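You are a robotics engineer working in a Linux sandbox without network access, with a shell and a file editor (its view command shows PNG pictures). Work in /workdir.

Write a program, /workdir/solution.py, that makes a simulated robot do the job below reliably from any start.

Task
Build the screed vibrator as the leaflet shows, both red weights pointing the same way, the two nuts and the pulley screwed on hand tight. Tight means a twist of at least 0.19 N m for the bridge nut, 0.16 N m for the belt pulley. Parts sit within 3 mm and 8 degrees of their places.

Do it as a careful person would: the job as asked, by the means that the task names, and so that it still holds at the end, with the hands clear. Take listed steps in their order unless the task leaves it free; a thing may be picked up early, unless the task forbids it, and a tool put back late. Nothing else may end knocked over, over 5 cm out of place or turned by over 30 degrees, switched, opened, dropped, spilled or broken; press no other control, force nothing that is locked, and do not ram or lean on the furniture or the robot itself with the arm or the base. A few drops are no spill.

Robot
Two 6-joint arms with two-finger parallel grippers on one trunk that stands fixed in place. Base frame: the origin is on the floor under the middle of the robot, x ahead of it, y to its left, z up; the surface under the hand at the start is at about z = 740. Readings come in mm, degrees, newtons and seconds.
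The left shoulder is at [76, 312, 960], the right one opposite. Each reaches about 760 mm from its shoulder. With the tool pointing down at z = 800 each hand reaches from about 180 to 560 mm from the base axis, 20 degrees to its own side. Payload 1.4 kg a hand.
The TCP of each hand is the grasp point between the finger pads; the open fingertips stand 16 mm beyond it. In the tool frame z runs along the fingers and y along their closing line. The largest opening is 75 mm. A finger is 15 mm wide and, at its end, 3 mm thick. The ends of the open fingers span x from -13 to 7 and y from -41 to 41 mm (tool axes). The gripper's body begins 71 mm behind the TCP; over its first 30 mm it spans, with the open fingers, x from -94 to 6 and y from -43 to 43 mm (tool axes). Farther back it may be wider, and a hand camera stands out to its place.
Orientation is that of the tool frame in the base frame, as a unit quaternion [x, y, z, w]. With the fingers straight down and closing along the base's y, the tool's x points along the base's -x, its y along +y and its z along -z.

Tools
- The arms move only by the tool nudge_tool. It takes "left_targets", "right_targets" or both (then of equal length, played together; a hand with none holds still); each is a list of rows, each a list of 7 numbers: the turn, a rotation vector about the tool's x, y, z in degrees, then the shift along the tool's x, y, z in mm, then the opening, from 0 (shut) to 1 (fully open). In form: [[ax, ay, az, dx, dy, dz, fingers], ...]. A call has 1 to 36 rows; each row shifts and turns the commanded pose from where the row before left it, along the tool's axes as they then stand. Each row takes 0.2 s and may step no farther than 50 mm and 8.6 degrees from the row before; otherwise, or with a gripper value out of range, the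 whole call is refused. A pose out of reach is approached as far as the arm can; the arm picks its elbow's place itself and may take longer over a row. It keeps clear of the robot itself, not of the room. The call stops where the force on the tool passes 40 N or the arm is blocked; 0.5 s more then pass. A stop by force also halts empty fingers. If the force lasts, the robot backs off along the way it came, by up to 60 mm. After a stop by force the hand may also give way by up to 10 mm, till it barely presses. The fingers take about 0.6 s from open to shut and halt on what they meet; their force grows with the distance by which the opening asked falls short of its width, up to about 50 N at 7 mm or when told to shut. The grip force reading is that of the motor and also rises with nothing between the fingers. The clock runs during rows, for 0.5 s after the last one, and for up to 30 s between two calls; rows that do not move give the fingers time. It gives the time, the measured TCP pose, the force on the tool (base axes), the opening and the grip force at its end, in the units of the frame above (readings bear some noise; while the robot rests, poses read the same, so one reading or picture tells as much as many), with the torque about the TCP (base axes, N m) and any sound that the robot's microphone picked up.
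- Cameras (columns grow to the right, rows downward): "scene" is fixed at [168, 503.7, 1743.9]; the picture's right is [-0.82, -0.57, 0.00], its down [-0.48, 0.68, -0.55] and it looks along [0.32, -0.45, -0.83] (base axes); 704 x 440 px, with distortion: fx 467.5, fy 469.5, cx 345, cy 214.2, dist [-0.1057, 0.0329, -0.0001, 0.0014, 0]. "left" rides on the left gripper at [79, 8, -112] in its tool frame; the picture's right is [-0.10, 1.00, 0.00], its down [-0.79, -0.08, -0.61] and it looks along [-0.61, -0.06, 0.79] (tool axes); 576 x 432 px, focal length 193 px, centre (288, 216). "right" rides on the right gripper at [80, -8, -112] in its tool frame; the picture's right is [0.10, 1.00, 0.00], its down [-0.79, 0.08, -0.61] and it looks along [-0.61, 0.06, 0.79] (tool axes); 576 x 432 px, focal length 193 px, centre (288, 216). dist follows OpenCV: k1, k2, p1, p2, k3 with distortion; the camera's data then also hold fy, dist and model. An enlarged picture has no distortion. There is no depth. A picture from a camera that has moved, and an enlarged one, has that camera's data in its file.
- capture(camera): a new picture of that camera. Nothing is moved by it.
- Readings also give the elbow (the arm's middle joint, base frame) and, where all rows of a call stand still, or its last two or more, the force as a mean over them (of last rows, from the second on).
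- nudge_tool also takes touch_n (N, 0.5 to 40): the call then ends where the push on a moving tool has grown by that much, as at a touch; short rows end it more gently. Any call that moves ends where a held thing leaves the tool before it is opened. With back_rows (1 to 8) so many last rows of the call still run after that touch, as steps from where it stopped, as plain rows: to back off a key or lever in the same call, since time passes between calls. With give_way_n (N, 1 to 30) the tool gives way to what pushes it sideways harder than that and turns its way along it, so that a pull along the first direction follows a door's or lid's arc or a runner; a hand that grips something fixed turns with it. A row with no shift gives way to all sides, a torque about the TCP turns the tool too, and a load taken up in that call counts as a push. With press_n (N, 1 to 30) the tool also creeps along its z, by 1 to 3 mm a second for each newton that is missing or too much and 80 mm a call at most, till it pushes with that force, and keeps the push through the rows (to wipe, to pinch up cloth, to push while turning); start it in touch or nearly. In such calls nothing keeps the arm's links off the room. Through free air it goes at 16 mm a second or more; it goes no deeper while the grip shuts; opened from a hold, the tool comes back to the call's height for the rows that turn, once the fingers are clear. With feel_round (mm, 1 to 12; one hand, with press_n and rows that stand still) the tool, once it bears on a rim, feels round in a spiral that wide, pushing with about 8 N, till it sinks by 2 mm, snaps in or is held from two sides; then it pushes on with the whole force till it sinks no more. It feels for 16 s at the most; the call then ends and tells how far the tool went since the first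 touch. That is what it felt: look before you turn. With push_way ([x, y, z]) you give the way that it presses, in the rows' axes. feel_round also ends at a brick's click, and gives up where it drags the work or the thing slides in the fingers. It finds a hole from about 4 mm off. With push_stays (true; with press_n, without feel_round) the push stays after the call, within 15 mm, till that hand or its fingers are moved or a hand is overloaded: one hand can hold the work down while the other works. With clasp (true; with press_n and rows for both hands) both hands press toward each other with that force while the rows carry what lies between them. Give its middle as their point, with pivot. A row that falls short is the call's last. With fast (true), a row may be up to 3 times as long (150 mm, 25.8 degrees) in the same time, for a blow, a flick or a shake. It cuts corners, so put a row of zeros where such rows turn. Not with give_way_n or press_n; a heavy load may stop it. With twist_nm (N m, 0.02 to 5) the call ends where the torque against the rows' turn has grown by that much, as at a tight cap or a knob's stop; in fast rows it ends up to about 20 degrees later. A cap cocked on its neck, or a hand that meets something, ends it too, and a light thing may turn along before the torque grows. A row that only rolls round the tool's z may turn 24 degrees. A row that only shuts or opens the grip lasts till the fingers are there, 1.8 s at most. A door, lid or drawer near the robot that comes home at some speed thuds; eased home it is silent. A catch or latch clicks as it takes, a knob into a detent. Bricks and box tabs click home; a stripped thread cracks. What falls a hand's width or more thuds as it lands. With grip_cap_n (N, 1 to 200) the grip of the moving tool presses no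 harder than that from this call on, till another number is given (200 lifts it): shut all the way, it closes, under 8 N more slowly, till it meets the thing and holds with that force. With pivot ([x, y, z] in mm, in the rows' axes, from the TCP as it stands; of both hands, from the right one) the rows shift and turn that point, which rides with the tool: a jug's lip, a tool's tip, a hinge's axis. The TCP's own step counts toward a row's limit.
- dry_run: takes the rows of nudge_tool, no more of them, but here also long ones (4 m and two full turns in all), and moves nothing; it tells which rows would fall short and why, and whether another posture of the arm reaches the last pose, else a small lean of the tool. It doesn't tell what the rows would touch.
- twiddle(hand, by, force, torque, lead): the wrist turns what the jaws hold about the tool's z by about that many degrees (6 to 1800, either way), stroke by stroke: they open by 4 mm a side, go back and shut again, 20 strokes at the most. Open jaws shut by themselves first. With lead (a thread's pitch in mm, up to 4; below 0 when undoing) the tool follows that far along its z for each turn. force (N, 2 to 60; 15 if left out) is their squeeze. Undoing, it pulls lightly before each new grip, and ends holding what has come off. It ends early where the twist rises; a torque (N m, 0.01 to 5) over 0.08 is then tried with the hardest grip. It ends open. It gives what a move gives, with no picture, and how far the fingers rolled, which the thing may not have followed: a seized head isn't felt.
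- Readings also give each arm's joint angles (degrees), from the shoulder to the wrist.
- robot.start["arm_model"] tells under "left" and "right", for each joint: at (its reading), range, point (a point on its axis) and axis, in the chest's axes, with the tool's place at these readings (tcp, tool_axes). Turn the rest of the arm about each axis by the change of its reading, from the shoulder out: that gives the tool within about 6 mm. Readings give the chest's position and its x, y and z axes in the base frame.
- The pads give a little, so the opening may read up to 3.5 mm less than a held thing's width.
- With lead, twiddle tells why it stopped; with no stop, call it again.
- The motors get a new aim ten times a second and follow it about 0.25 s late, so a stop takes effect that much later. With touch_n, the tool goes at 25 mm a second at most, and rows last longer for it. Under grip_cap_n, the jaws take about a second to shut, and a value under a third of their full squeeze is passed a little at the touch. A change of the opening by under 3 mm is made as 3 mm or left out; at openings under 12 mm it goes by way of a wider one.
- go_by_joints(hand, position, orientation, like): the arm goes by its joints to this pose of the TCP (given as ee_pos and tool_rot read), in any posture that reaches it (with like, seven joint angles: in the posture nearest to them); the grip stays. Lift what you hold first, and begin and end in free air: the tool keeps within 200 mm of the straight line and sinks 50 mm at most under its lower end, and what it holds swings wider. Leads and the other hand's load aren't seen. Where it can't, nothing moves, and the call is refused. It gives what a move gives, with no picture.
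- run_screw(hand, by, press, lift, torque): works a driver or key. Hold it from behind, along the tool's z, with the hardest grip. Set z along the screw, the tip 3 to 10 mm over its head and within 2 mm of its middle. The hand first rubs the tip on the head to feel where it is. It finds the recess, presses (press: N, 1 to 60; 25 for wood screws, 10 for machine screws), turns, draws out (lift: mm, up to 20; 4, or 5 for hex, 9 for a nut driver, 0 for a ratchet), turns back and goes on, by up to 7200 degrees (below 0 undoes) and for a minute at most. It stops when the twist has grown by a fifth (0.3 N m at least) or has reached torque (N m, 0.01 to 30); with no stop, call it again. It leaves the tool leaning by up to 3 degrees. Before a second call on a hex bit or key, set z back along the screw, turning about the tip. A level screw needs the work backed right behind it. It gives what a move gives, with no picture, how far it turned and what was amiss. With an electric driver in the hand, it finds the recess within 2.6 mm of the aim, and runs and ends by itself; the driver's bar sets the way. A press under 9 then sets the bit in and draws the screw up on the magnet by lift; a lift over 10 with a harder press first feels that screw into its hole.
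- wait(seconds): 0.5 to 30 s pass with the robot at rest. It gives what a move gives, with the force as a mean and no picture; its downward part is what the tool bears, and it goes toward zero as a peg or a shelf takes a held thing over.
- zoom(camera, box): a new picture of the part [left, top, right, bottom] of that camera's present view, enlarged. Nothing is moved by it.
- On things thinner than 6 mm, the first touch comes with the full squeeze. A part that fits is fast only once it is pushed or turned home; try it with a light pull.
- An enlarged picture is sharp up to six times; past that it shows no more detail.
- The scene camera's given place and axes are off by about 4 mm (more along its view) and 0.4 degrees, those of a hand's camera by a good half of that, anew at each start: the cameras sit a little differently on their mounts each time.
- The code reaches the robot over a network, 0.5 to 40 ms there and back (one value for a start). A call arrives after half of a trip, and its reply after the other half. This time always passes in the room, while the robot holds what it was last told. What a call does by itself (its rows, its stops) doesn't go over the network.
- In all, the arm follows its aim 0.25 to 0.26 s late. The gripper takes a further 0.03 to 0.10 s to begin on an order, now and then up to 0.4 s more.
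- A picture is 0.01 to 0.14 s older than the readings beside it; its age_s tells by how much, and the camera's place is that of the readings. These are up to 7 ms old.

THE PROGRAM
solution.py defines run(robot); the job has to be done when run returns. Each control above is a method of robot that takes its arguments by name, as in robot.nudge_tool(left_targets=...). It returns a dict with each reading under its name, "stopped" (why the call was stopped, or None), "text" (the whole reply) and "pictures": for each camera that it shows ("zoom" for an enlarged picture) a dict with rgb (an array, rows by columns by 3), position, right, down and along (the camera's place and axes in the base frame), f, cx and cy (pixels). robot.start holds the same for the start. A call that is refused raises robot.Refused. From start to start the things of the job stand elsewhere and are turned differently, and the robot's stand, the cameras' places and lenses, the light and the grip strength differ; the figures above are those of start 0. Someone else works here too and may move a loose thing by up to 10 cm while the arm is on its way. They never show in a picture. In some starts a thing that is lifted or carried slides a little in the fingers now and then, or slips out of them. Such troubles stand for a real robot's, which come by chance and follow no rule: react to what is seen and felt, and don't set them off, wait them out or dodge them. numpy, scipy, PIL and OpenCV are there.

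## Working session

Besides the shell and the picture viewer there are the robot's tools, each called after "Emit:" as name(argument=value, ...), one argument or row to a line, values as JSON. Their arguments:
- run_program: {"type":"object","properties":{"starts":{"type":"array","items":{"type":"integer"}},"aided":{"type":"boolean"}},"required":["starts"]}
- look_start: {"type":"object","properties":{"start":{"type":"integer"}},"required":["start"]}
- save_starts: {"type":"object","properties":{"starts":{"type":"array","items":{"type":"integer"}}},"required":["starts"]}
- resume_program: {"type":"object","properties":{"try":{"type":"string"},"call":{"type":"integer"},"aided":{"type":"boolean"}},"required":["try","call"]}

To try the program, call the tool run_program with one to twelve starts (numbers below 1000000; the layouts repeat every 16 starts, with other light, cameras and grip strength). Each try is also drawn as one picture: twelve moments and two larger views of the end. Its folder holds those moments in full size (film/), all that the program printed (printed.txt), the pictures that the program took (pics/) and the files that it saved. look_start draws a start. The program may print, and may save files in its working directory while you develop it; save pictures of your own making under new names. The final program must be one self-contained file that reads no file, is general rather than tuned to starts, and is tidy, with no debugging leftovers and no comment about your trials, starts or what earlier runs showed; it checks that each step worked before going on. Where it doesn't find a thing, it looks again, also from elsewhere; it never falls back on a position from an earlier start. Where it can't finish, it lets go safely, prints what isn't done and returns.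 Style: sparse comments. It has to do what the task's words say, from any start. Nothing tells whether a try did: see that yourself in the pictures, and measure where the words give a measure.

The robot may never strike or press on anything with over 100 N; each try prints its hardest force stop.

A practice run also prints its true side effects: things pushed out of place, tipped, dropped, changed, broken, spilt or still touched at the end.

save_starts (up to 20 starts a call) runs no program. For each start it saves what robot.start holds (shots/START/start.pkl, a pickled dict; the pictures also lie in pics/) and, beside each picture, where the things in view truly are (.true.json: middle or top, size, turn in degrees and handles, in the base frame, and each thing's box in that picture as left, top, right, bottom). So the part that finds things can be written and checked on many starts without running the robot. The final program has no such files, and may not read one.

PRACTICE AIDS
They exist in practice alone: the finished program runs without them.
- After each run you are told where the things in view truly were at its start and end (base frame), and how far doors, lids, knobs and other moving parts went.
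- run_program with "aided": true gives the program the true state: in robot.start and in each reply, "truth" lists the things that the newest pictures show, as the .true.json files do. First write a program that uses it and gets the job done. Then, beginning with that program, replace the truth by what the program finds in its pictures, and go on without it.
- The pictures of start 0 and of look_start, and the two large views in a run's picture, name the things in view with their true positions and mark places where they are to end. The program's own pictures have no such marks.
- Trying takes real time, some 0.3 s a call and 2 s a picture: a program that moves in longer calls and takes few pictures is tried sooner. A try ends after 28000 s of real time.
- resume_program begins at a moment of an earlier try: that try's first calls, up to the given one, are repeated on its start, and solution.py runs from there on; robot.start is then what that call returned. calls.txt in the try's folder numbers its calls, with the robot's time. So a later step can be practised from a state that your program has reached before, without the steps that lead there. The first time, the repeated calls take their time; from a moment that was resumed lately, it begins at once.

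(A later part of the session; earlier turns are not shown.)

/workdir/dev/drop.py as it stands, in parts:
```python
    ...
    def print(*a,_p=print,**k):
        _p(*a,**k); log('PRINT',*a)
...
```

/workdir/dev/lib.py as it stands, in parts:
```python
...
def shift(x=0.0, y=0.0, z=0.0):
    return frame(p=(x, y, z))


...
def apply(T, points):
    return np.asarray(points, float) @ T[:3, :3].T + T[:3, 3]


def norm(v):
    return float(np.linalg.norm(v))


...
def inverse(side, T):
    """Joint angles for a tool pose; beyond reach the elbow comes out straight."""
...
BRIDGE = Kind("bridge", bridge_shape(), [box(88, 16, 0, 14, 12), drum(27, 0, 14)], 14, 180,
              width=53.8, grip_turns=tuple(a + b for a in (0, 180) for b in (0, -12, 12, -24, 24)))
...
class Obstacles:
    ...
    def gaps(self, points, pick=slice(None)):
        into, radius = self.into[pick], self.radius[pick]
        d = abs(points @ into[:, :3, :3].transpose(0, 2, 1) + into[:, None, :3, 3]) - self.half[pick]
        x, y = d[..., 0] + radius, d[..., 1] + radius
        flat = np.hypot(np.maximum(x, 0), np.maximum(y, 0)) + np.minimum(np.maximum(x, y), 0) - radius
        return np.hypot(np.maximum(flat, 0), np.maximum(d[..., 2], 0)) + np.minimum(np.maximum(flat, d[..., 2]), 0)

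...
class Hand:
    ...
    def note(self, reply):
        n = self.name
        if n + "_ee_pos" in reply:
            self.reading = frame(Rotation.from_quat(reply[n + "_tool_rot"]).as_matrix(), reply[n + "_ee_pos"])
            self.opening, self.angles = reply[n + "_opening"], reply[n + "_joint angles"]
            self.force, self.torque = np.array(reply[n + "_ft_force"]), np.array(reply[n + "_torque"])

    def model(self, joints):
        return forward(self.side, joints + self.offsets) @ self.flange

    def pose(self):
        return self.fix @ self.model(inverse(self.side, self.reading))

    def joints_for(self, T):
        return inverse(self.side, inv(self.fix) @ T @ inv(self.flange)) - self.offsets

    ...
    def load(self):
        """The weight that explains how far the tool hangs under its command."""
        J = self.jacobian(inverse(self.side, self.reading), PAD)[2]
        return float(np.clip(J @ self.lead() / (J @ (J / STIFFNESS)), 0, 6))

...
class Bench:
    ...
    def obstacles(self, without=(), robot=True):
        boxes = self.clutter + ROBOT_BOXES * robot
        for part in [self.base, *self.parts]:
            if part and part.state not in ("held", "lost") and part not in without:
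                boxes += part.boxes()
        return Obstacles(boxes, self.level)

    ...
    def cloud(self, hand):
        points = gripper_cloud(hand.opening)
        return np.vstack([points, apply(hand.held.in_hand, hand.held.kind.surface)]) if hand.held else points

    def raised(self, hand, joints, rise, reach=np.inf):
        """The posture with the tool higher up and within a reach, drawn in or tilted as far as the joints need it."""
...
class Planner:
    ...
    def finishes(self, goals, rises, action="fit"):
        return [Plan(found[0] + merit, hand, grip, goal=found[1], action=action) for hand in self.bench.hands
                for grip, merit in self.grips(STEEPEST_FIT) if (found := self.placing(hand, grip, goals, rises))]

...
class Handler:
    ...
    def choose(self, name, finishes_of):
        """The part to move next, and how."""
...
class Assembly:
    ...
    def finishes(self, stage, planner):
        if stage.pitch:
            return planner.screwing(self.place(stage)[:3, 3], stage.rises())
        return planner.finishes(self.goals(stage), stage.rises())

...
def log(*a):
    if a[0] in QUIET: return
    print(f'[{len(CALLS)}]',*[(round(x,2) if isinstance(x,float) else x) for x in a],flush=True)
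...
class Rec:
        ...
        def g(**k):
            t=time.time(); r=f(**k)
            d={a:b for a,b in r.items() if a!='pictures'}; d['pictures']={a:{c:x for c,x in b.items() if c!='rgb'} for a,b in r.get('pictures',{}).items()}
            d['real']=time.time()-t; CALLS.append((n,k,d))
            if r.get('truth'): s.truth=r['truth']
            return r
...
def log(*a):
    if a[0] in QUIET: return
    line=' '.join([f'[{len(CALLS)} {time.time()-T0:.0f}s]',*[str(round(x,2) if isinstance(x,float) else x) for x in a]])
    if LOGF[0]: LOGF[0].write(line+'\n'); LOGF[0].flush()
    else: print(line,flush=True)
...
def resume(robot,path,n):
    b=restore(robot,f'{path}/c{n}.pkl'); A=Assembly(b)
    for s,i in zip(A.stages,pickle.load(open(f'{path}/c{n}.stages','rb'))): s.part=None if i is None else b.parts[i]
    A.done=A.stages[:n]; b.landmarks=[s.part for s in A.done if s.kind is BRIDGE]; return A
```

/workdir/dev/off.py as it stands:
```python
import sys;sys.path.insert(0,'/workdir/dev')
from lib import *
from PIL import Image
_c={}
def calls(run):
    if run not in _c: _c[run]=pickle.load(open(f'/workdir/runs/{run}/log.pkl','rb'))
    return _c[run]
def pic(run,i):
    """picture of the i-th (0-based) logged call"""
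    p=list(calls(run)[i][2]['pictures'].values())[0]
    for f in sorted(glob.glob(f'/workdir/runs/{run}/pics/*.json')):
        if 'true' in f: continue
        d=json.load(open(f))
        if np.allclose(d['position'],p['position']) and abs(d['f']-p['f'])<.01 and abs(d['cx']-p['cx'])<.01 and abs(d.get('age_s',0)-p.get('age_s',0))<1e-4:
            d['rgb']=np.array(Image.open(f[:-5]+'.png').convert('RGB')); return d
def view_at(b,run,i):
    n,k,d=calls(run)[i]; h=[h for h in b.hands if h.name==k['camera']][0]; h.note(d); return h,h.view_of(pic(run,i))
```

Emit:
run_program(
  starts=[60,61,62,63,64,65,66,67,68,69,70,71],
)

```text
start 60: the program ran to its end; ended at 2777 s after 2158 calls; force stops 0; side effects: none; picture: runs/052_start60/film.png
truly, at the start (base frame, mm): sealed bearing middle [506.0, 362.0, 746.0], turned -54.0 degrees; vibrator shaft middle [614.0, 397.0, 791.0], turned -159.0 degrees; eccentric weight middle [301.0, -119.0, 749.0], turned 25.0 degrees; brass spacer middle [582.0, 258.0, 746.0], turned -95.0 degrees; eccentric weight middle [500.0, 88.0, 749.0], turned 53.0 degrees; sealed bearing middle [379.0, 55.0, 746.0], turned 88.0 degrees; bearing bridge middle [509.0, -227.0, 747.0], turned -4.0 degrees; bridge nut middle [372.0, 261.0, 746.0], turned 102.0 degrees; bridge nut middle [481.0, 262.0, 746.0], turned -149.0 degrees; belt pulley middle [549.0, -325.0, 750.0], turned -119.0 degrees
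truly, at the end (base frame, mm): sealed bearing middle [506.0, 362.0, 746.0], turned -54.0 degrees; vibrator shaft middle [517.0, -50.0, 811.0], turned 146.0 degrees; eccentric weight middle [502.0, -49.0, 786.0], turned -94.0 degrees; brass spacer middle [488.0, -4.0, 768.0], turned 179.0 degrees; eccentric weight middle [500.0, 88.0, 749.0], turned 53.0 degrees; sealed bearing middle [520.0, -50.0, 765.0], turned 53.0 degrees; bearing bridge middle [509.0, -227.0, 747.0], turned -4.0 degrees; bridge nut middle [372.0, 261.0, 746.0], turned 102.0 degrees; bridge nut middle [481.0, 262.0, 746.0], turned -149.0 degrees; belt pulley middle [549.0, -325.0, 750.0], turned -119.0 degrees
c0 104; DROP lower bearing A
lower bearing: test drop
c1 184; c2 237; c3 310; DROP spacer C
spacer: test drop
spacer: not found: spacer
spacer: not found: spacer
spacer: not found: spacer
spacer: not found: spacer
spacer: not found: spacer
spacer: not found: spacer
spacer: not found: spacer
spacer: not found: spacer
spacer: not found: spacer
GAVE UP the spacer could not be fitted
time 2229

start 61: the program ran to its end; ended at 1547 s after 965 calls; force stops 0; side effects: none; picture: runs/052_start61/film.png
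truly, at the start (base frame, mm): sealed bearing middle [383.0, 136.0, 746.0], turned 75.0 degrees; vibrator shaft middle [672.0, 280.0, 791.0], turned 6.0 degrees; eccentric weight middle [393.0, -275.0, 749.0], turned 27.0 degrees; brass spacer middle [597.0, 64.0, 746.0], turned 162.0 degrees; eccentric weight middle [378.0, -127.0, 749.0], turned -145.0 degrees; sealed bearing middle [437.0, 60.0, 746.0], turned 177.0 degrees; bearing bridge middle [539.0, -236.0, 747.0], turned -9.0 degrees; bridge nut middle [763.0, 328.0, 746.0], turned -158.0 degrees; bridge nut middle [587.0, 244.0, 746.0], turned -126.0 degrees; belt pulley middle [603.0, -395.0, 750.0], turned -92.0 degrees
truly, at the end (base frame, mm): sealed bearing middle [520.0, -50.0, 765.0], turned 40.0 degrees; vibrator shaft middle [520.0, -50.0, 810.0], turned -32.0 degrees; eccentric weight middle [393.0, -275.0, 749.0], turned 27.0 degrees; brass spacer middle [423.0, 215.0, 746.0], turned 142.0 degrees; eccentric weight middle [400.0, -4.0, 775.0], turned -15.0 degrees; sealed bearing middle [391.0, 118.0, 746.0], turned 177.0 degrees; bearing bridge middle [539.0, -236.0, 747.0], turned -9.0 degrees; bridge nut middle [763.0, 328.0, 746.0], turned -158.0 degrees; bridge nut middle [587.0, 244.0, 746.0], turned -126.0 degrees; belt pulley middle [603.0, -395.0, 750.0], turned -92.0 degrees
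c0 105; DROP lower bearing C
lower bearing: test drop
c1 223; c2 302; DROP lower weight A
lower weight: test drop
lower weight: not found: weight
lower weight: not found: weight
lower weight: the weight cannot be reached
lower weight: the weight cannot be reached
lower weight: the weight cannot be reached
lower weight: the weight cannot be reached
lower weight: the weight cannot be reached
lower weight: the weight cannot be reached
lower weight: the weight cannot be reached
GAVE UP the lower weight could not be fitted
time 1702

start 62: the program ran to its end; ended at 1580 s after 1167 calls; force stops 0; side effects: none; picture: runs/052_start62/film.png
truly, at the start (base frame, mm): sealed bearing middle [421.0, 21.0, 746.0], turned 144.0 degrees; vibrator shaft middle [456.0, 237.0, 791.0], turned -6.0 degrees; eccentric weight middle [389.0, -260.0, 749.0], turned -90.0 degrees; brass spacer middle [449.0, 82.0, 746.0], turned 83.0 degrees; eccentric weight middle [269.0, -48.0, 749.0], turned 50.0 degrees; sealed bearing middle [482.0, 367.0, 746.0], turned 10.0 degrees; bearing bridge middle [641.0, -91.0, 747.0], turned 77.0 degrees; bridge nut middle [545.0, 452.0, 746.0], turned 161.0 degrees; bridge nut middle [509.0, 259.0, 746.0], turned -17.0 degrees; belt pulley middle [522.0, -249.0, 750.0], turned 141.0 degrees
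truly, at the end (base frame, mm): sealed bearing middle [421.0, 21.0, 746.0], turned 144.0 degrees; vibrator shaft middle [513.0, 56.0, 816.0], turned -28.0 degrees; eccentric weight middle [389.0, -260.0, 749.0], turned -90.0 degrees; brass spacer middle [449.0, 82.0, 746.0], turned 83.0 degrees; eccentric weight middle [269.0, -48.0, 749.0], turned 50.0 degrees; sealed bearing middle [520.0, 50.0, 765.0], turned -20.0 degrees; bearing bridge middle [641.0, -91.0, 747.0], turned 77.0 degrees; bridge nut middle [545.0, 452.0, 746.0], turned 161.0 degrees; bridge nut middle [509.0, 259.0, 746.0], turned -17.0 degrees; belt pulley middle [522.0, -249.0, 750.0], turned 141.0 degrees
c0 108; c1 186; DROP shaft A
shaft: test drop
shaft: the shaft is not where it was
shaft: the shaft is not where it was
shaft: the shaft is not where it was
shaft: the shaft is not where it was
shaft: the shaft is not where it was
shaft: the shaft is not seen at its place
shaft: the shaft is not where it was
shaft: the shaft is not where it was
shaft: the shaft is not where it was
GAVE UP the shaft could not be fitted
time 1597

start 63: the program ran to its end; ended at 2254 s after 1877 calls; force stops 1, the hardest at 40 N; side effects: none; picture: runs/052_start63/film.png
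truly, at the start (base frame, mm): sealed bearing middle [372.0, 308.0, 746.0], turned 124.0 degrees; vibrator shaft middle [486.0, 400.0, 791.0], turned -115.0 degrees; eccentric weight middle [421.0, 133.0, 749.0], turned -112.0 degrees; brass spacer middle [39.0, 542.0, 746.0], turned 30.0 degrees; eccentric weight middle [613.0, 162.0, 749.0], turned 103.0 degrees; sealed bearing middle [159.0, 460.0, 746.0], turned 136.0 degrees; bearing bridge middle [575.0, 422.0, 747.0], turned 142.0 degrees; bridge nut middle [389.0, 528.0, 746.0], turned 71.0 degrees; bridge nut middle [471.0, 535.0, 746.0], turned -152.0 degrees; belt pulley middle [687.0, 102.0, 750.0], turned 19.0 degrees; shaft block middle [283.0, 636.0, 755.0], turned -45.0 degrees; leaflet middle [620.0, 671.0, 873.0], turned -40.0 degrees
truly, at the end (base frame, mm): sealed bearing middle [368.0, 439.0, 765.0], turned 148.0 degrees; vibrator shaft middle [368.0, 438.0, 810.0], turned -53.0 degrees; eccentric weight middle [354.0, 428.0, 786.0], turned -53.0 degrees; eccentric weight middle [354.0, 428.0, 817.0], turned -53.0 degrees; sealed bearing middle [368.0, 438.0, 834.0], turned 114.0 degrees; bearing bridge middle [368.0, 439.0, 847.0], turned -45.0 degrees; bridge nut middle [389.0, 528.0, 746.0], turned 71.0 degrees; bridge nut middle [478.0, 547.0, 746.0], turned -161.0 degrees; belt pulley middle [687.0, 102.0, 750.0], turned 19.0 degrees; shaft block middle [283.0, 636.0, 755.0], turned -45.0 degrees
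c0 81; DROP lower bearing B
lower bearing: test drop
c1 173; c2 231; c3 289; c4 347; DROP upper weight A
upper weight: test drop
c5 488; c6 600; DROP bridge A
bridge: test drop
bridge: the bridge is not where it was
bridge: the bridge is not where it was
bridge: the bridge is not where it was
bridge: the bridge does not go home
bridge: the bridge does not go home
bridge: the bridge does not go home
bridge: the bridge slipped out
bridge: the bridge is not where it was
bridge: there is no room to take the shaft's end
GAVE UP the bridge could not be fitted
time 2827

start 64: the program ran to its end; ended at 1589 s after 1167 calls; force stops 0; side effects: none; picture: runs/052_start64/film.png
truly, at the start (base frame, mm): sealed bearing middle [527.0, 433.0, 746.0], turned -153.0 degrees; vibrator shaft middle [502.0, 280.0, 791.0], turned -90.0 degrees; eccentric weight middle [395.0, 4.0, 749.0], turned -145.0 degrees; brass spacer middle [337.0, 166.0, 746.0], turned -17.0 degrees; eccentric weight middle [433.0, -167.0, 749.0], turned 69.0 degrees; sealed bearing middle [712.0, 381.0, 746.0], turned 69.0 degrees; bearing bridge middle [572.0, -321.0, 747.0], turned 118.0 degrees; bridge nut middle [421.0, 115.0, 746.0], turned 77.0 degrees; bridge nut middle [514.0, 329.0, 746.0], turned 152.0 degrees; belt pulley middle [401.0, -424.0, 750.0], turned -50.0 degrees
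truly, at the end (base frame, mm): sealed bearing middle [520.0, 50.0, 765.0], turned 175.0 degrees; vibrator shaft middle [519.0, 50.0, 810.0], turned -32.0 degrees; eccentric weight middle [503.0, 51.0, 786.0], turned -92.0 degrees; brass spacer middle [519.0, 50.0, 802.0], turned -2.0 degrees; eccentric weight middle [502.0, 51.0, 817.0], turned -92.0 degrees; sealed bearing middle [519.0, 50.0, 834.0], turned 6.0 degrees; bearing bridge middle [520.0, 50.0, 838.0], turned -90.0 degrees; bridge nut middle [520.0, -22.0, 851.0], turned 43.0 degrees; bridge nut middle [514.0, 329.0, 746.0], turned 152.0 degrees; belt pulley middle [401.0, -424.0, 750.0], turned -50.0 degrees
c0 105; c1 181; DROP shaft B
shaft: test drop
c2 320; c3 383; DROP spacer A
spacer: test drop
c4 433; upper weight: the weight slipped out
c5 587; c6 771; c7 897; DROP first nut A
first nut: test drop
c8 1166; GAVE UP test over
time 1526

start 65: the program ran to its end; ended at 2675 s after 1997 calls; force stops 0; side effects: none; picture: runs/052_start65/film.png
truly, at the start (base frame, mm): sealed bearing middle [368.0, -189.0, 746.0], turned -147.0 degrees; vibrator shaft middle [500.0, 295.0, 791.0], turned -40.0 degrees; eccentric weight middle [468.0, -70.0, 749.0], turned -127.0 degrees; brass spacer middle [692.0, -26.0, 746.0], turned 28.0 degrees; eccentric weight middle [542.0, -315.0, 749.0], turned 58.0 degrees; sealed bearing middle [544.0, 69.0, 746.0], turned -29.0 degrees; bearing bridge middle [580.0, -544.0, 747.0], turned -155.0 degrees; bridge nut middle [559.0, 395.0, 746.0], turned 64.0 degrees; bridge nut middle [502.0, 338.0, 746.0], turned 79.0 degrees; belt pulley middle [421.0, -316.0, 750.0], turned -79.0 degrees
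truly, at the end (base frame, mm): sealed bearing middle [570.0, -101.0, 765.0], turned -138.0 degrees; vibrator shaft middle [570.0, -101.0, 810.0], turned -143.0 degrees; eccentric weight middle [553.0, -103.0, 786.0], turned 97.0 degrees; eccentric weight middle [553.0, -103.0, 817.0], turned -83.0 degrees; sealed bearing middle [570.0, -101.0, 834.0], turned -32.0 degrees; bearing bridge middle [570.0, -100.0, 838.0], turned -90.0 degrees; bridge nut middle [570.0, -28.0, 851.0], turned -28.0 degrees; bridge nut middle [570.0, -172.0, 851.0], turned 37.0 degrees; belt pulley middle [570.0, -101.0, 860.0], turned 7.0 degrees
c0 100; lower bearing: the bearing slipped out
c1 196; c2 320; DROP lower weight C
lower weight: test drop
c3 437; c4 560; upper weight: the weight slipped out
c5 710; DROP upper bearing B
upper bearing: test drop
c6 815; c7 886; c8 1163; c9 1666; pulley: the pulley cannot be fitted as it sits in the fingers
c10 1996; GAVE UP test over
time 2367

start 66: the program ran to its end; ended at 2386 s after 1736 calls; force stops 0; side effects: none; picture: runs/052_start66/film.png
truly, at the start (base frame, mm): sealed bearing middle [487.0, 550.0, 746.0], turned -97.0 degrees; vibrator shaft middle [565.0, 128.0, 791.0], turned 2.0 degrees; eccentric weight middle [603.0, -108.0, 749.0], turned 167.0 degrees; brass spacer middle [416.0, 344.0, 746.0], turned 23.0 degrees; eccentric weight middle [437.0, -261.0, 749.0], turned 49.0 degrees; sealed bearing middle [271.0, 606.0, 746.0], turned -95.0 degrees; bearing bridge middle [663.0, 105.0, 747.0], turned 103.0 degrees; bridge nut middle [618.0, 530.0, 746.0], turned -159.0 degrees; bridge nut middle [355.0, 538.0, 746.0], turned 149.0 degrees; belt pulley middle [458.0, 79.0, 750.0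], turned 42.0 degrees
truly, at the end (base frame, mm): sealed bearing middle [519.0, 250.0, 834.0], turned -103.0 degrees; vibrator shaft middle [519.0, 250.0, 810.0], turned -155.0 degrees; eccentric weight middle [503.0, 251.0, 817.0], turned -95.0 degrees; eccentric weight middle [503.0, 251.0, 786.0], turned -95.0 degrees; sealed bearing middle [520.0, 250.0, 765.0], turned -155.0 degrees; bearing bridge middle [520.0, 250.0, 838.0], turned 90.0 degrees; bridge nut middle [520.0, 322.0, 851.0], turned 60.0 degrees; bridge nut middle [520.0, 178.0, 851.0], turned 152.0 degrees; belt pulley middle [458.0, 79.0, 750.0], turned 42.0 degrees
c0 105; c1 180; DROP shaft C
shaft: test drop
shaft: the shaft is not where it was
shaft: the shaft is not where it was
shaft: the shaft is not where it was
shaft: the shaft is not where it was
c2 615; c3 716; spacer: the spacer is not where it was
c4 812; DROP upper weight B
upper weight: test drop
c5 946; c6 1034; bridge: the fingers did not get around the bridge
c7 1224; c8 1454; DROP second nut A
second nut: test drop
c9 1735; GAVE UP test over
time 2222

start 67: the program ran to its end; ended at 3291 s after 2417 calls; force stops 0; side effects: none; picture: runs/052_start67/film.png
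truly, at the start (base frame, mm): sealed bearing middle [508.0, 151.0, 746.0], turned 152.0 degrees; vibrator shaft middle [444.0, -145.0, 791.0], turned 0.0 degrees; eccentric weight middle [563.0, -239.0, 749.0], turned -17.0 degrees; brass spacer middle [396.0, 86.0, 746.0], turned -98.0 degrees; eccentric weight middle [471.0, -343.0, 749.0], turned 119.0 degrees; sealed bearing middle [634.0, -69.0, 746.0], turned -128.0 degrees; bearing bridge middle [452.0, -513.0, 747.0], turned 145.0 degrees; bridge nut middle [560.0, 295.0, 746.0], turned 90.0 degrees; bridge nut middle [729.0, 232.0, 746.0], turned 111.0 degrees; belt pulley middle [373.0, -131.0, 750.0], turned -176.0 degrees
truly, at the end (base frame, mm): 
c0 104; c1 188; c2 244; DROP lower weight B
lower weight: test drop
lower weight: there is no room to press on the weight
lower weight: there is no room to press on the weight
lower weight: there is no room to press on the weight
lower weight: there is no room to press on the weight
lower weight: there is no room to press on the weight
c3 395; c4 494; c5 602; DROP upper bearing C
upper bearing: test drop
c6 760; c7 826; c8 1144; second nut: the fingers did not get around the nut
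c9 1466; DROP pulley C
pulley: test drop
pulley: the pulley is not where it was
pulley: the pulley is not where it was
pulley: the pulley is not where it was
pulley: the pulley is not where it was
pulley: the pulley is not where it was
pulley: the pulley is not where it was
pulley: the pulley is not where it was
pulley: the pulley is not where it was
pulley: the pulley is not where it was
GAVE UP the pulley could not be fitted
time 2845

start 68: the program ran to its end; ended at 1600 s after 1184 calls; force stops 0; side effects: none; picture: runs/052_start68/film.png
truly, at the start (base frame, mm): sealed bearing middle [497.0, 176.0, 746.0], turned -120.0 degrees; vibrator shaft middle [681.0, 179.0, 791.0], turned 63.0 degrees; eccentric weight middle [394.0, 1.0, 749.0], turned 71.0 degrees; brass spacer middle [462.0, 392.0, 746.0], turned 53.0 degrees; eccentric weight middle [657.0, -5.0, 749.0], turned -47.0 degrees; sealed bearing middle [598.0, 382.0, 746.0], turned -3.0 degrees; bearing bridge middle [560.0, -299.0, 747.0], turned 142.0 degrees; bridge nut middle [420.0, 145.0, 746.0], turned -128.0 degrees; bridge nut middle [367.0, 271.0, 746.0], turned 77.0 degrees; belt pulley middle [475.0, -94.0, 750.0], turned 122.0 degrees; shaft block middle [600.0, 250.0, 755.0], turned -90.0 degrees
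truly, at the end (base frame, mm): sealed bearing middle [519.0, 50.0, 834.0], turned -66.0 degrees; vibrator shaft middle [519.0, 50.0, 810.0], turned 32.0 degrees; eccentric weight middle [503.0, 49.0, 786.0], turned -87.0 degrees; brass spacer middle [519.0, 50.0, 802.0], turned 28.0 degrees; eccentric weight middle [502.0, 49.0, 817.0], turned -88.0 degrees; bearing bridge middle [519.0, 50.0, 838.0], turned -90.0 degrees; bridge nut middle [520.0, -22.0, 851.0], turned -15.0 degrees; bridge nut middle [367.0, 271.0, 746.0], turned 77.0 degrees; belt pulley middle [475.0, -94.0, 750.0], turned 122.0 degrees
c0 103; c1 189; c2 298; c3 441; spacer: the spacer is not where it was
DROP spacer B
spacer: test drop
c4 521; c5 651; c6 755; DROP bridge B
bridge: test drop
c7 881; DROP first nut C
first nut: test drop
c8 1183; GAVE UP test over
time 1501

start 69: the program ran to its end; ended at 1105 s after 870 calls; force stops 0; side effects: none; picture: runs/052_start69/film.png
truly, at the start (base frame, mm): sealed bearing middle [326.0, 330.0, 746.0], turned -138.0 degrees; vibrator shaft middle [141.0, 747.0, 791.0], turned -59.0 degrees; eccentric weight middle [293.0, 258.0, 749.0], turned 128.0 degrees; brass spacer middle [267.0, 662.0, 746.0], turned 33.0 degrees; eccentric weight middle [503.0, 183.0, 749.0], turned 156.0 degrees; sealed bearing middle [283.0, 842.0, 746.0], turned 149.0 degrees; bearing bridge middle [527.0, 394.0, 747.0], turned 129.0 degrees; bridge nut middle [71.0, 790.0, 746.0], turned 21.0 degrees; bridge nut middle [279.0, 423.0, 746.0], turned 69.0 degrees; belt pulley middle [707.0, 101.0, 750.0], turned 147.0 degrees; shaft block middle [318.0, 601.0, 755.0], turned -45.0 degrees
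truly, at the end (base frame, mm): sealed bearing middle [403.0, 403.0, 765.0], turned -96.0 degrees; vibrator shaft middle [401.0, 401.0, 811.0], turned -112.0 degrees; eccentric weight middle [387.0, 390.0, 817.0], turned 128.0 degrees; brass spacer middle [401.0, 401.0, 803.0], turned 40.0 degrees; eccentric weight middle [389.0, 392.0, 786.0], turned -52.0 degrees; sealed bearing middle [399.0, 400.0, 835.0], turned 70.0 degrees; bearing bridge middle [527.0, 455.0, 747.0], turned 130.0 degrees; bridge nut middle [71.0, 790.0, 746.0], turned 21.0 degrees; bridge nut middle [279.0, 423.0, 746.0], turned 69.0 degrees; belt pulley middle [707.0, 101.0, 750.0], turned 147.0 degrees; shaft block middle [318.0, 601.0, 755.0], turned -45.0 degrees
c0 89; lower bearing: the bearing is not where it was
DROP lower bearing A
lower bearing: test drop
c1 185; c2 252; c3 315; c4 380; DROP upper weight C
upper weight: test drop
upper weight: the upper weight does not go on
c5 686; upper bearing: the bearing is not where it was
c6 804; bridge: there is no clear way for the arm
bridge: there is no clear way for the arm
bridge: there is no clear way for the arm
bridge: there is no clear way for the arm
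bridge: there is no clear way for the arm
bridge: there is no clear way for the arm
bridge: there is no clear way for the arm
bridge: there is no clear way for the arm
bridge: there is no clear way for the arm
bridge: there is no clear way for the arm
GAVE UP the bridge could not be fitted
time 1082

start 70: the program ran to its end; ended at 3097 s after 2293 calls; force stops 0; side effects: none; picture: runs/052_start70/film.png
truly, at the start (base frame, mm): sealed bearing middle [368.0, 191.0, 746.0], turned 134.0 degrees; vibrator shaft middle [420.0, -145.0, 752.0], turned 179.0 degrees; eccentric weight middle [382.0, -125.0, 749.0], turned -11.0 degrees; brass spacer middle [368.0, -1.0, 746.0], turned 115.0 degrees; eccentric weight middle [472.0, -258.0, 749.0], turned -173.0 degrees; sealed bearing middle [450.0, 312.0, 746.0], turned 25.0 degrees; bearing bridge middle [671.0, -362.0, 747.0], turned 124.0 degrees; bridge nut middle [528.0, 19.0, 746.0], turned 22.0 degrees; bridge nut middle [458.0, 151.0, 746.0], turned -154.0 degrees; belt pulley middle [418.0, -514.0, 750.0], turned 7.0 degrees
truly, at the end (base frame, mm): sealed bearing middle [448.0, -62.0, 760.0], turned -76.0 degrees; vibrator shaft middle [420.0, -145.0, 752.0], turned 179.0 degrees; eccentric weight middle [382.0, -125.0, 749.0], turned -11.0 degrees; brass spacer middle [368.0, -1.0, 746.0], turned 115.0 degrees; eccentric weight middle [472.0, -258.0, 749.0], turned -173.0 degrees; sealed bearing middle [450.0, 312.0, 746.0], turned 25.0 degrees; bearing bridge middle [671.0, -362.0, 747.0], turned 124.0 degrees; bridge nut middle [528.0, 19.0, 746.0], turned 22.0 degrees; bridge nut middle [458.0, 151.0, 746.0], turned -154.0 degrees; belt pulley middle [418.0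, -514.0, 750.0], turned 7.0 degrees
c0 196; DROP lower bearing C
lower bearing: test drop
lower bearing: not found: bearing
lower bearing: not found: bearing
lower bearing: not found: bearing
lower bearing: not found: bearing
lower bearing: not found: bearing
lower bearing: not found: bearing
lower bearing: not found: bearing
lower bearing: not found: bearing
lower bearing: not found: bearing
GAVE UP the lower bearing could not be fitted
time 2807

start 71: the program ran to its end; ended at 4749 s after 3408 calls; force stops 0; side effects: none; picture: runs/052_start71/film.png
truly, at the start (base frame, mm): sealed bearing middle [417.0, 105.0, 746.0], turned 115.0 degrees; vibrator shaft middle [407.0, 263.0, 791.0], turned -14.0 degrees; eccentric weight middle [327.0, -126.0, 749.0], turned -85.0 degrees; brass spacer middle [502.0, 175.0, 746.0], turned 72.0 degrees; eccentric weight middle [524.0, -93.0, 749.0], turned 103.0 degrees; sealed bearing middle [546.0, 501.0, 746.0], turned -139.0 degrees; bearing bridge middle [684.0, -259.0, 747.0], turned 1.0 degrees; bridge nut middle [490.0, 281.0, 746.0], turned -122.0 degrees; bridge nut middle [398.0, 334.0, 746.0], turned -160.0 degrees; belt pulley middle [467.0, -338.0, 750.0], turned 137.0 degrees
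truly, at the end (base frame, mm): sealed bearing middle [520.0, 50.0, 765.0], turned 123.0 degrees; vibrator shaft middle [520.0, 50.0, 810.0], turned -26.0 degrees; eccentric weight middle [503.0, 49.0, 786.0], turned -86.0 degrees; brass spacer middle [519.0, 50.0, 802.0], turned -41.0 degrees; eccentric weight middle [503.0, 49.0, 817.0], turned -86.0 degrees; sealed bearing middle [520.0, 50.0, 834.0], turned 171.0 degrees; bearing bridge middle [520.0, 50.0, 838.0], turned 90.0 degrees; bridge nut middle [520.0, 122.0, 851.0], turned -87.0 degrees; bridge nut middle [520.0, -22.0, 851.0], turned 176.0 degrees; belt pulley middle [691.0, 41.0, 750.0], turned -79.0 degrees
c0 104; c1 187; c2 247; lower weight: the weight is not where it was
c3 328; DROP spacer C
spacer: test drop
c4 452; upper weight: there is no room to take the weight
c5 587; c6 672; DROP bridge A
bridge: test drop
c7 835; c8 1174; c9 1436; DROP pulley A
pulley: test drop
pulley: not found: pulley
pulley: not found: pulley
pulley: not found: pulley
pulley: not found: pulley
pulley: not found: pulley
pulley: not found: pulley
pulley: not found: pulley
pulley: not found: pulley
pulley: not found: pulley
GAVE UP the pulley could not be fitted
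time 3887
```

```bash
cd /workdir
F='s/\[ +/[/g; s/ +/ /g'; awk '/DONE 6/{f=1} f' runs/052_start69/log.txt | grep -v -E "swinging" | sed -E "$F" | cut -c1-130 | head -22; echo; awk '/DROP bridge/{f=1} f' runs/052_start63/log.txt | grep -E "PRINT|gauge|plan|stopped|shaft|sink|held" | sed -E "$F" | cut -c1-125 | awk 'NR<8 || (NR>20 && NR<62)'
```

```text
[804 1018s] DONE 6 upper bearing
[804 1019s] plan bridge [530.84 394.35] left drag 21.54 gap 0 tilt 15.0 to [530.84 454.35] 0.0
[804 1019s] route 175 None 2.0 load 0
[807 1022s] orient 0.81 0.74 [-0.27 -0.81 1.14] [-0.02 -0.04 0.1 ]
[808 1023s] sight bridge 13 1.0 0.92 [0.62 3.1 -0.3 ]
[813 1026s] sight bridge 6 1.0 0.7 [-0.14 0.84 -0.01]
[823 1038s] sight bridge 40 0.99 0.78 [-3.31 -0.09 1.11]
[823 1038s] plan bridge [531.36 459.07] left fit 16.93 gap 7.0 tilt 8.0 to [407.59 404.53] 0.0
[823 1039s] PRINT bridge: there is no clear way for the arm
[828 1042s] plan bridge [531.36 459.07] left fit 16.92 gap 7.0 tilt 8.0 to [407.59 404.53] 0.0
[828 1043s] PRINT bridge: there is no clear way for the arm
[833 1047s] plan bridge [531.36 459.07] left fit 16.92 gap 7.0 tilt 8.0 to [407.59 404.53] 0.0
[833 1048s] PRINT bridge: there is no clear way for the arm
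[838 1052s] plan bridge [531.36 459.07] left fit 16.92 gap 7.0 tilt 8.0 to [407.59 404.53] 0.0
[838 1052s] PRINT bridge: there is no clear way for the arm
[843 1056s] plan bridge [531.36 459.07] left fit 16.92 gap 7.0 tilt 8.0 to [407.59 404.53] 0.0
[843 1056s] PRINT bridge: there is no clear way for the arm
[849 1060s] plan bridge [531.36 459.07] left fit 16.92 gap 7.0 tilt 8.0 to [407.59 404.53] 0.0
[849 1061s] PRINT bridge: there is no clear way for the arm
[854 1065s] plan bridge [531.36 459.07] left fit 16.92 gap 7.0 tilt 8.0 to [407.59 404.53] 0.0
[854 1066s] PRINT bridge: there is no clear way for the arm
[859 1070s] plan bridge [531.36 459.07] left fit 16.92 gap 7.0 tilt 8.0 to [407.59 404.53] 0.0

[631 790s] PRINT DROP bridge A
[633 792s] PRINT bridge: test drop
[662 860s] gauge bridge 0.3 0.89 [-0.53 1.03 13.02] [-0.29 -0.11 0.15]
[666 863s] gauge bridge 0.33 0.88 [0.01 0.26 11.04] [1.75 0.51 -0.34]
[670 868s] gauge bridge 0.27 0.87 [0. 0.22 -2.47] [-4.45 3.67 0.3 ]
[674 872s] gauge bridge 0.23 0.85 [1.65 1.23 -2.24] [3.32 -6.86 0.25]
[682 889s] plan bridge [412.42 494.67] left drag 23.49 gap 0 tilt 53.41 to [449.55 491.31] 0.0
[846 1164s] sink bridge 0 4 [0.11 1.75 11.43] [0.22 1.9 10.23] [0.39 0.24 0.02]
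[850 1187s] sink bridge 0.6 5.5 [0.22 1.9 10.23] [0.28 1.79 9.88] [0.33 0.18 0.25]
[853 1208s] sink bridge -1.2 7.0 [0.28 1.79 9.88] [0.23 2.14 10.04] [0.47 0.14 -0.2 ]
[856 1230s] sink bridge 1.2 8.5 [0.23 2.14 10.04] [-0.29 1.86 10.2 ] [0.53 0.18 0.3 ]
[862 1240s] shaft 0.63 0.14 [-0. 0. -0.01] [0.16 -0.33 0. ] top [-0.55 -0.26] yaw 24.37
[863 1241s] gauge bridge 0.87 0.94 [0.36 0.1 10.03] [0.01 -0.15 -0.2 ]
[873 1249s] shaft 0.74 0.13 [0. 0. -0.03] [-0.38 -0.19 -0. ] top [-0.32 0.63] yaw 24.37
[879 1259s] right shaft [1.08 0.98 0. ] 11.0 [1.2 0.1 5.3]
[882 1266s] right shaft [0.79 0.03 0. ] 11.0 [-1.7 -1.5 4.4]
[885 1273s] right shaft [1.04 -0.04 0. ] 11.0 [-1.7 -1.2 5.5]
[888 1280s] right shaft [1.16 0.33 0. ] 11.0 [-3.3 -0.8 6.1]
[891 1286s] right shaft [1.03 0.29 0. ] 11.0 [-3.6 0.4 5.8]
[894 1293s] right shaft [0.94 0.3 0. ] 11.0 [-2.3 -0.3 6.1]
[897 1300s] right shaft [1.14 0.63 0. ] 11.0 [-2.7 0. 6.9]
[900 1307s] right shaft [1.35 0.6 0. ] 11.0 [-3.7 -0.3 6.9]
[906 1316s] shaft 0.7 0.19 [-0. -0. -0.02] [-0.25 -0.19 0. ] top [-0.32 0.42] yaw 24.37
[907 1317s] gauge bridge 0.86 0.8 [0.03 0.39 9.48] [0.35 0.05 -0.18]
[917 1325s] shaft 0.8 0.15 [0. 0. -0.03] [-0.31 -0.19 -0. ] top [-0.32 0.52] yaw 24.37
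[923 1335s] right shaft [-0.04 0.28 -0. ] 11.0 [1.4 1.1 6.2]
[929 1343s] shaft 0.82 0.16 [-0. 0. -0.02] [-0.27 -0.18 -0. ] top [-0.3 0.44] yaw 24.37
[930 1344s] gauge bridge 0.85 0.82 [0.02 0.44 9.58] [0.2 -0.01 -0.02]
[948 1386s] shaft 0.79 0.16 [-0. 0. -0.03] [-0.28 -0.15 -0. ] top [-0.25 0.46] yaw 24.37
[949 1387s] gauge bridge 0.86 0.81 [0.14 -0.05 9.51] [0.04 0.01 -0.12]
[959 1395s] shaft 0.74 0.15 [-0. 0. -0.03] [-0.29 -0.2 0. ] top [-0.32 0.48] yaw 24.37
[965 1405s] right shaft [1. 0.84 0. ] 11.0 [1.9 0.9 5.6]
[968 1413s] right shaft [0.68 0.23 0. ] 10.8 [-1.7 -3.1 5.6]
[971 1420s] right shaft [0.8 0.21 0. ] 11.0 [-2.4 -1.4 6.1]
[974 1427s] right shaft [0.75 0.12 0. ] 11.0 [-2.3 -1.9 4.5]
[977 1435s] right shaft [0.94 0.27 0. ] 11.0 [-2.2 -1. 6.3]
[980 1443s] right shaft [0.76 0.57 0. ] 11.0 [-2.9 -1.3 6.3]
[983 1450s] right shaft [0.79 0.31 0. ] 11.0 [-2.4 -1.1 5.3]
[986 1457s] right shaft [0.67 0.39 0. ] 11.0 [-1.8 -1.4 6.7]
[992 1466s] shaft 0.76 0.2 [-0. -0. -0.02] [-0.23 -0.18 -0. ] top [-0.3 0.39] yaw 24.37
[993 1467s] gauge bridge 0.85 0.82 [-0.08 -0.01 9.66] [0.14 0.06 0.13]
[1000 1473s] shaft 0.85 0.15 [0. 0. -0.02] [-0.3 -0.18 -0. ] top [-0.29 0.49] yaw 24.37
[1007 1485s] right shaft [1.11 0.49 0. ] 10.8 [-0.3 -1. 5.2]
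[1010 1492s] right shaft [1.08 0.26 0. ] 10.8 [-2.1 -1.4 4.3]
[1013 1499s] right shaft [1.16 0.27 0. ] 11.0 [-2.9 -0.8 4.3]
[1016 1506s] right shaft [1.17 0.34 0. ] 11.0 [-2.3 -1.2 5.7]
[1019 1514s] right shaft [1.22 0.2 0. ] 11.0 [-3.2 -0.2 6.5]
[1022 1522s] right shaft [1.34 0.09 0. ] 11.0 [-3.5 -0.8 6.5]
```

```bash
cd /workdir/dev; cat > t28.py <<'EOF'
from off import *
A=resume(None,'../runs/052_start69',6); b=A.bench; st=A.stages[6]
br=[p for p in b.parts if p.kind is BRIDGE][0]; br.pose=shift(0.5,64.7)@br.pose
C=pickle.load(open('../runs/052_start69/log.pkl','rb'))
h=b.hands[0]
for n,k,r in C[:823]: h.note(r)
h.fix=np.eye(4); h.command=h.reading
part,plan=A.handler.choose('bridge',lambda p:A.finishes(st,p))
q0=inverse(1,h.reading); q1=h.joints_for(shift(z=45)@part.pose@plan.grip); print(q0,q1,h.opening,h.parked,b.hands[1].parked)
ob=b.obstacles(); cl=b.cloud(h)
for lv in (0,100,200):
  a,c=[b.raised(h,q,lv) for q in (q0,q1)]; print(lv,a,c)
  for s in np.linspace(0,1,6):
    P=apply(h.model(a+(c-a)*s),cl); g=ob.gaps(P); i,j=np.unravel_index(g.argmin(),g.shape); print('  ',round(g.min()),i,len(b.clutter),P[j].round(),end=';')
  print()
print([(T[:3,3].round(),np.round(hf)) for T,hf,r in b.clutter if norm(T[:2,3]-(531,459))<200])
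EOF
python3 t28.py
```

```text
[ 25.68  48.43  80.25  39.53   6.9  -79.93] [10.53 61.68 53.52 66.71 -8.51 84.3 ] 0.0 False True
0 [ 25.68  48.43  80.25  39.53   6.9  -79.93] [10.53 61.68 53.52 66.71 -8.51 84.3 ]
   10 8 56 [529. 560. 866.];   5 5 56 [570. 516. 870.];   19 4 56 [572. 488. 848.];   9 4 56 [584. 489. 865.];   21 1 56 [606. 432. 861.];   18 7 56 [529. 546. 923.];
100 [ 25.68  41.69  68.49  58.02   6.9  -79.93] [10.53 61.67 30.69 84.   -8.51 84.3 ]
   10 8 56 [529. 560. 966.];   0 5 56 [575. 518. 973.];   9 5 56 [568. 512. 952.];   2 4 56 [596. 493. 971.];   8 1 56 [621. 435. 968.];   13 3 56 [589. 473. 973.];
200 [ 25.68  45.54  38.77  83.9    6.9  -79.93] [10.53 48.79 31.31 84.   -8.51 84.3 ]
   46 8 56 [ 516.  555. 1045.];   50 7 56 [ 526.  534. 1048.];   55 5 56 [ 539.  496. 1040.];   55 4 56 [ 555.  465. 1034.];   58 3 56 [ 554.  446. 1017.];   40 4 56 [ 557.  472. 1000.];
[(array([668., 438., 873.]), array([ 27.,  15., 132.])), (array([671., 456., 873.]), array([ 48.,  15., 132.])), (array([677., 474., 873.]), array([ 66.,  15., 132.])), (array([704., 492., 873.]), array([105.,  15., 132.])), (array([716., 510., 873.]), array([129.,  15., 132.]))]
```

```bash
cd /workdir; F='s/\[ +/[/g; s/ +/ /g'; show(){ awk "/DROP $2/{f=1} f" runs/052_start$1/log.txt | grep -E "PRINT|gauge|plan|stopped|sight|perch|blob" | sed -E "$F" | awk '$3=="perch"{ if ($1!=k) {if (l) print l; k=$1; b=0} if ($5>b) {b=$5; l=$0}; next} {if (l) print l; l=""; print}' | cut -c1-110 | head -$3; echo; }; show 62 shaft 14; show 66 shaft 12; show 67 "lower weight" 16; show 67 pulley 12; show 71 pulley 10
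```

```text
[215 333s] PRINT DROP shaft A
[217 335s] PRINT shaft: test drop
[226 343s] blob [598.12 12.2 749.22] 15.1 nut 0.31
[230 348s] blob [614.34 63.74 749.22] 28.79 nut 0.44
[238 357s] blob [604.37 8.38 749.22] 13.28 shaft 0.39
[243 361s] gauge shaft 0.4 1.0 [0.97 -2.84 -1.45] [-4.17 0.3 -4.22]
[247 365s] gauge shaft 0.2 1.0 [3.07 1.05 1.71] [-0.03 -4.04 0.55]
[251 368s] gauge shaft 0.26 1.0 [-0.91 0.48 1.38] [-0.01 -0.3 0.26]
[255 372s] gauge shaft 0.47 1.0 [1. -2.72 0.62] [-5.19 -0.21 -4.28]
[259 381s] perch shaft 0.49 1.0 [548.62 41.06 779.47] 27.62
[263 387s] perch shaft 0.48 1.0 [509.04 45.83 779.63] 31.79
[267 408s] perch shaft 0.46 0.88 [534.3 26.72 777.45] 33.34
[271 416s] perch shaft 0.42 1.0 [512.37 55.42 783.09] 35.19
[278 432s] blob [600.95 35.83 749.22] 10.98 nut 0.38

[211 328s] PRINT DROP shaft C
[213 329s] PRINT shaft: test drop
[226 341s] blob [742.28 451.26 748.41] 30.91 nut 0.44
[227 345s] blob [773.73 44.31 748.41] 19.6 nut 0.39
[238 354s] gauge shaft 0.18 1.0 [-7.92 7.3 3.19] [7.46 8.37 0.19]
[242 357s] gauge shaft 0.18 1.0 [-6.79 -2.02 -1.41] [-3.47 7.73 0.84]
[246 361s] gauge shaft 0.18 1.0 [-2.9 9.7 0.68] [11.85 3.91 0.45]
[250 364s] gauge shaft 0.2 1.0 [-7.6 7.54 0.89] [7.94 7.44 0.17]
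[254 367s] perch shaft 0.53 0.96 [508.69 260.95 749.41] 14.94
[258 388s] perch shaft 0.5 1.0 [532.13 265.5 763.26] 30.69
[262 404s] perch shaft 0.49 0.98 [534.08 246.58 761.8 ] 31.64
[266 411s] perch shaft 0.58 0.68 [530.77 258.16 749.51] 31.19

[289 420s] PRINT DROP lower weight B
[291 422s] PRINT lower weight: test drop
[307 434s] blob [479.76 -311.49 749.77] 9.54 weight 0.34
[311 440s] blob [485.07 -322.33 749.77] 24.3 None 0.0
[316 445s] gauge lower weight 0.81 0.82 [0.59 -1.01 2.09] [1.02 -0.08 0.28]
[322 448s] gauge lower weight 0.62 0.76 [0.46 -0.54 2.51] [0.86 0.02 -0.36]
[322 449s] PRINT lower weight: there is no room to press on the weight
[331 454s] gauge lower weight 0.67 0.77 [0.48 -0.51 2.56] [0.95 -0.02 -0.15]
[331 454s] PRINT lower weight: there is no room to press on the weight
[340 460s] gauge lower weight 0.71 0.76 [0.89 -0.56 2.88] [1.17 -0.25 -0.5 ]
[340 460s] PRINT lower weight: there is no room to press on the weight
[349 466s] gauge lower weight 0.64 0.76 [0.48 -0.52 2.48] [0.86 -0.04 0.27]
[349 466s] PRINT lower weight: there is no room to press on the weight
[358 472s] gauge lower weight 0.68 0.77 [0.8 -0.61 3.03] [1.15 -0.37 -0.37]
[358 472s] PRINT lower weight: there is no room to press on the weight
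[367 478s] gauge lower weight 0.63 0.77 [0.42 -0.53 2.37] [0.7 0. 0.18]

[1489 1831s] PRINT DROP pulley C
[1491 1833s] PRINT pulley: test drop
[1500 1840s] blob [364.39 -58.2 749.77] 32.73 pulley 0.62
[1500 1841s] plan pulley [366.71 -58.76] right fit 16.44 gap 7.0 tilt 36.0 to [512.76 -106.65] 120
[1504 1844s] sight pulley 13 0.52 1.0 [1.23 -1.19 -0.82]
[1505 1845s] sight pulley 40 0.55 1.0 [1.29 -1.1 -0.89]
[1505 1845s] PRINT pulley: the pulley is not where it was
[1514 1851s] blob [364.74 -58.64 749.77] 34.29 pulley 0.53
[1518 1856s] blob [365.35 -59.35 749.77] 34.94 pulley 0.59
[1522 1861s] blob [366.08 -57.94 749.77] 33.71 pulley 0.56
[1526 1866s] blob [366.78 -59. 749.77] 33.71 pulley 0.57
[1530 1870s] perch pulley 0.56 1.0 [367.37 -60.03 739.49] 0.75

[1516 1904s] PRINT DROP pulley A
[1518 1905s] PRINT pulley: test drop
[1527 1915s] blob [668.96 19.61 750.51] 34.6 pulley 0.56
[1531 1924s] blob [685.82 27.53 750.51] 34.21 pulley 0.54
[1535 1931s] blob [685.83 29.83 750.51] 39.09 pulley 0.55
[1540 1939s] blob [681.14 30.02 750.51] 36.25 pulley 0.57
[1545 1943s] gauge pulley 0.07 0.86 [-2.12 -0.48 -2.08] [-6.94 18.99 0.1 ]
[1549 1946s] gauge pulley 0.12 1.0 [-1.21 1.82 14.02] [6.05 0.85 0.04]
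[1553 1950s] gauge pulley 0.11 1.0 [1.02 0.61 -1.75] [6.57 0.47 0.02]
[1557 1953s] gauge pulley 0.08 0.86 [-2.67 -0.12 -1.88] [-6.33 18.85 0.01]
```

```bash
cd /workdir; cat mont.py | head -20; ls runs/052_start67/film | tail -3; ls runs/052_start71/k | grep blob | tail -3;  ls runs/052_start67/k | grep sight | tail -2; ls runs/052_start62/k | grep sight | tail -2; ls runs/052_start70/k | grep blob | tail -4
```

```text
import sys
from PIL import Image
def mont(files,out,cols=2,scale=1.0):
    ims=[Image.open(f).convert('RGB') if isinstance(f,str) else Image.fromarray(f) for f in files]
    w=max(i.width for i in ims);h=max(i.height for i in ims)
    w=int(w*scale);h=int(h*scale)
    rows=(len(ims)+cols-1)//cols
    M=Image.new('RGB',(w*cols,h*rows))
    for k,i in enumerate(ims):
        if scale!=1: i=i.resize((int(i.width*scale),int(i.height*scale)),Image.LANCZOS)
        M.paste(i,((k%cols)*w,(k//cols)*h))
    M.save(out)
if __name__=='__main__':
    mont(sys.argv[4:],sys.argv[1],int(sys.argv[2]),float(sys.argv[3]))
09_2476s.png
10_2891s.png
11_3291s.png
3382_blob.jpg
3383_blob.jpg
3398_blob.jpg
2415_sight.jpg
2416_sight.jpg
1165_sight.jpg
1166_sight.jpg
2273_blob.jpg
2277_blob.jpg
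2278_blob.jpg
2286_blob.jpg
```

```bash
cd /workdir; python3 mont.py v/m.png 3 0.5 runs/052_start71/k/1527_blob.jpg runs/052_start67/k/1504_sight.jpg runs/052_start62/k/0255_gauge.jpg runs/052_start66/k/0266_perch.jpg runs/052_start67/k/0322_gauge.jpg $(ls runs/052_start70/k/*perch* | head -1); python3 -c "
from PIL import Image; print(Image.open('/workdir/v/m.png').size)"
```

```text
(1296, 648)
```

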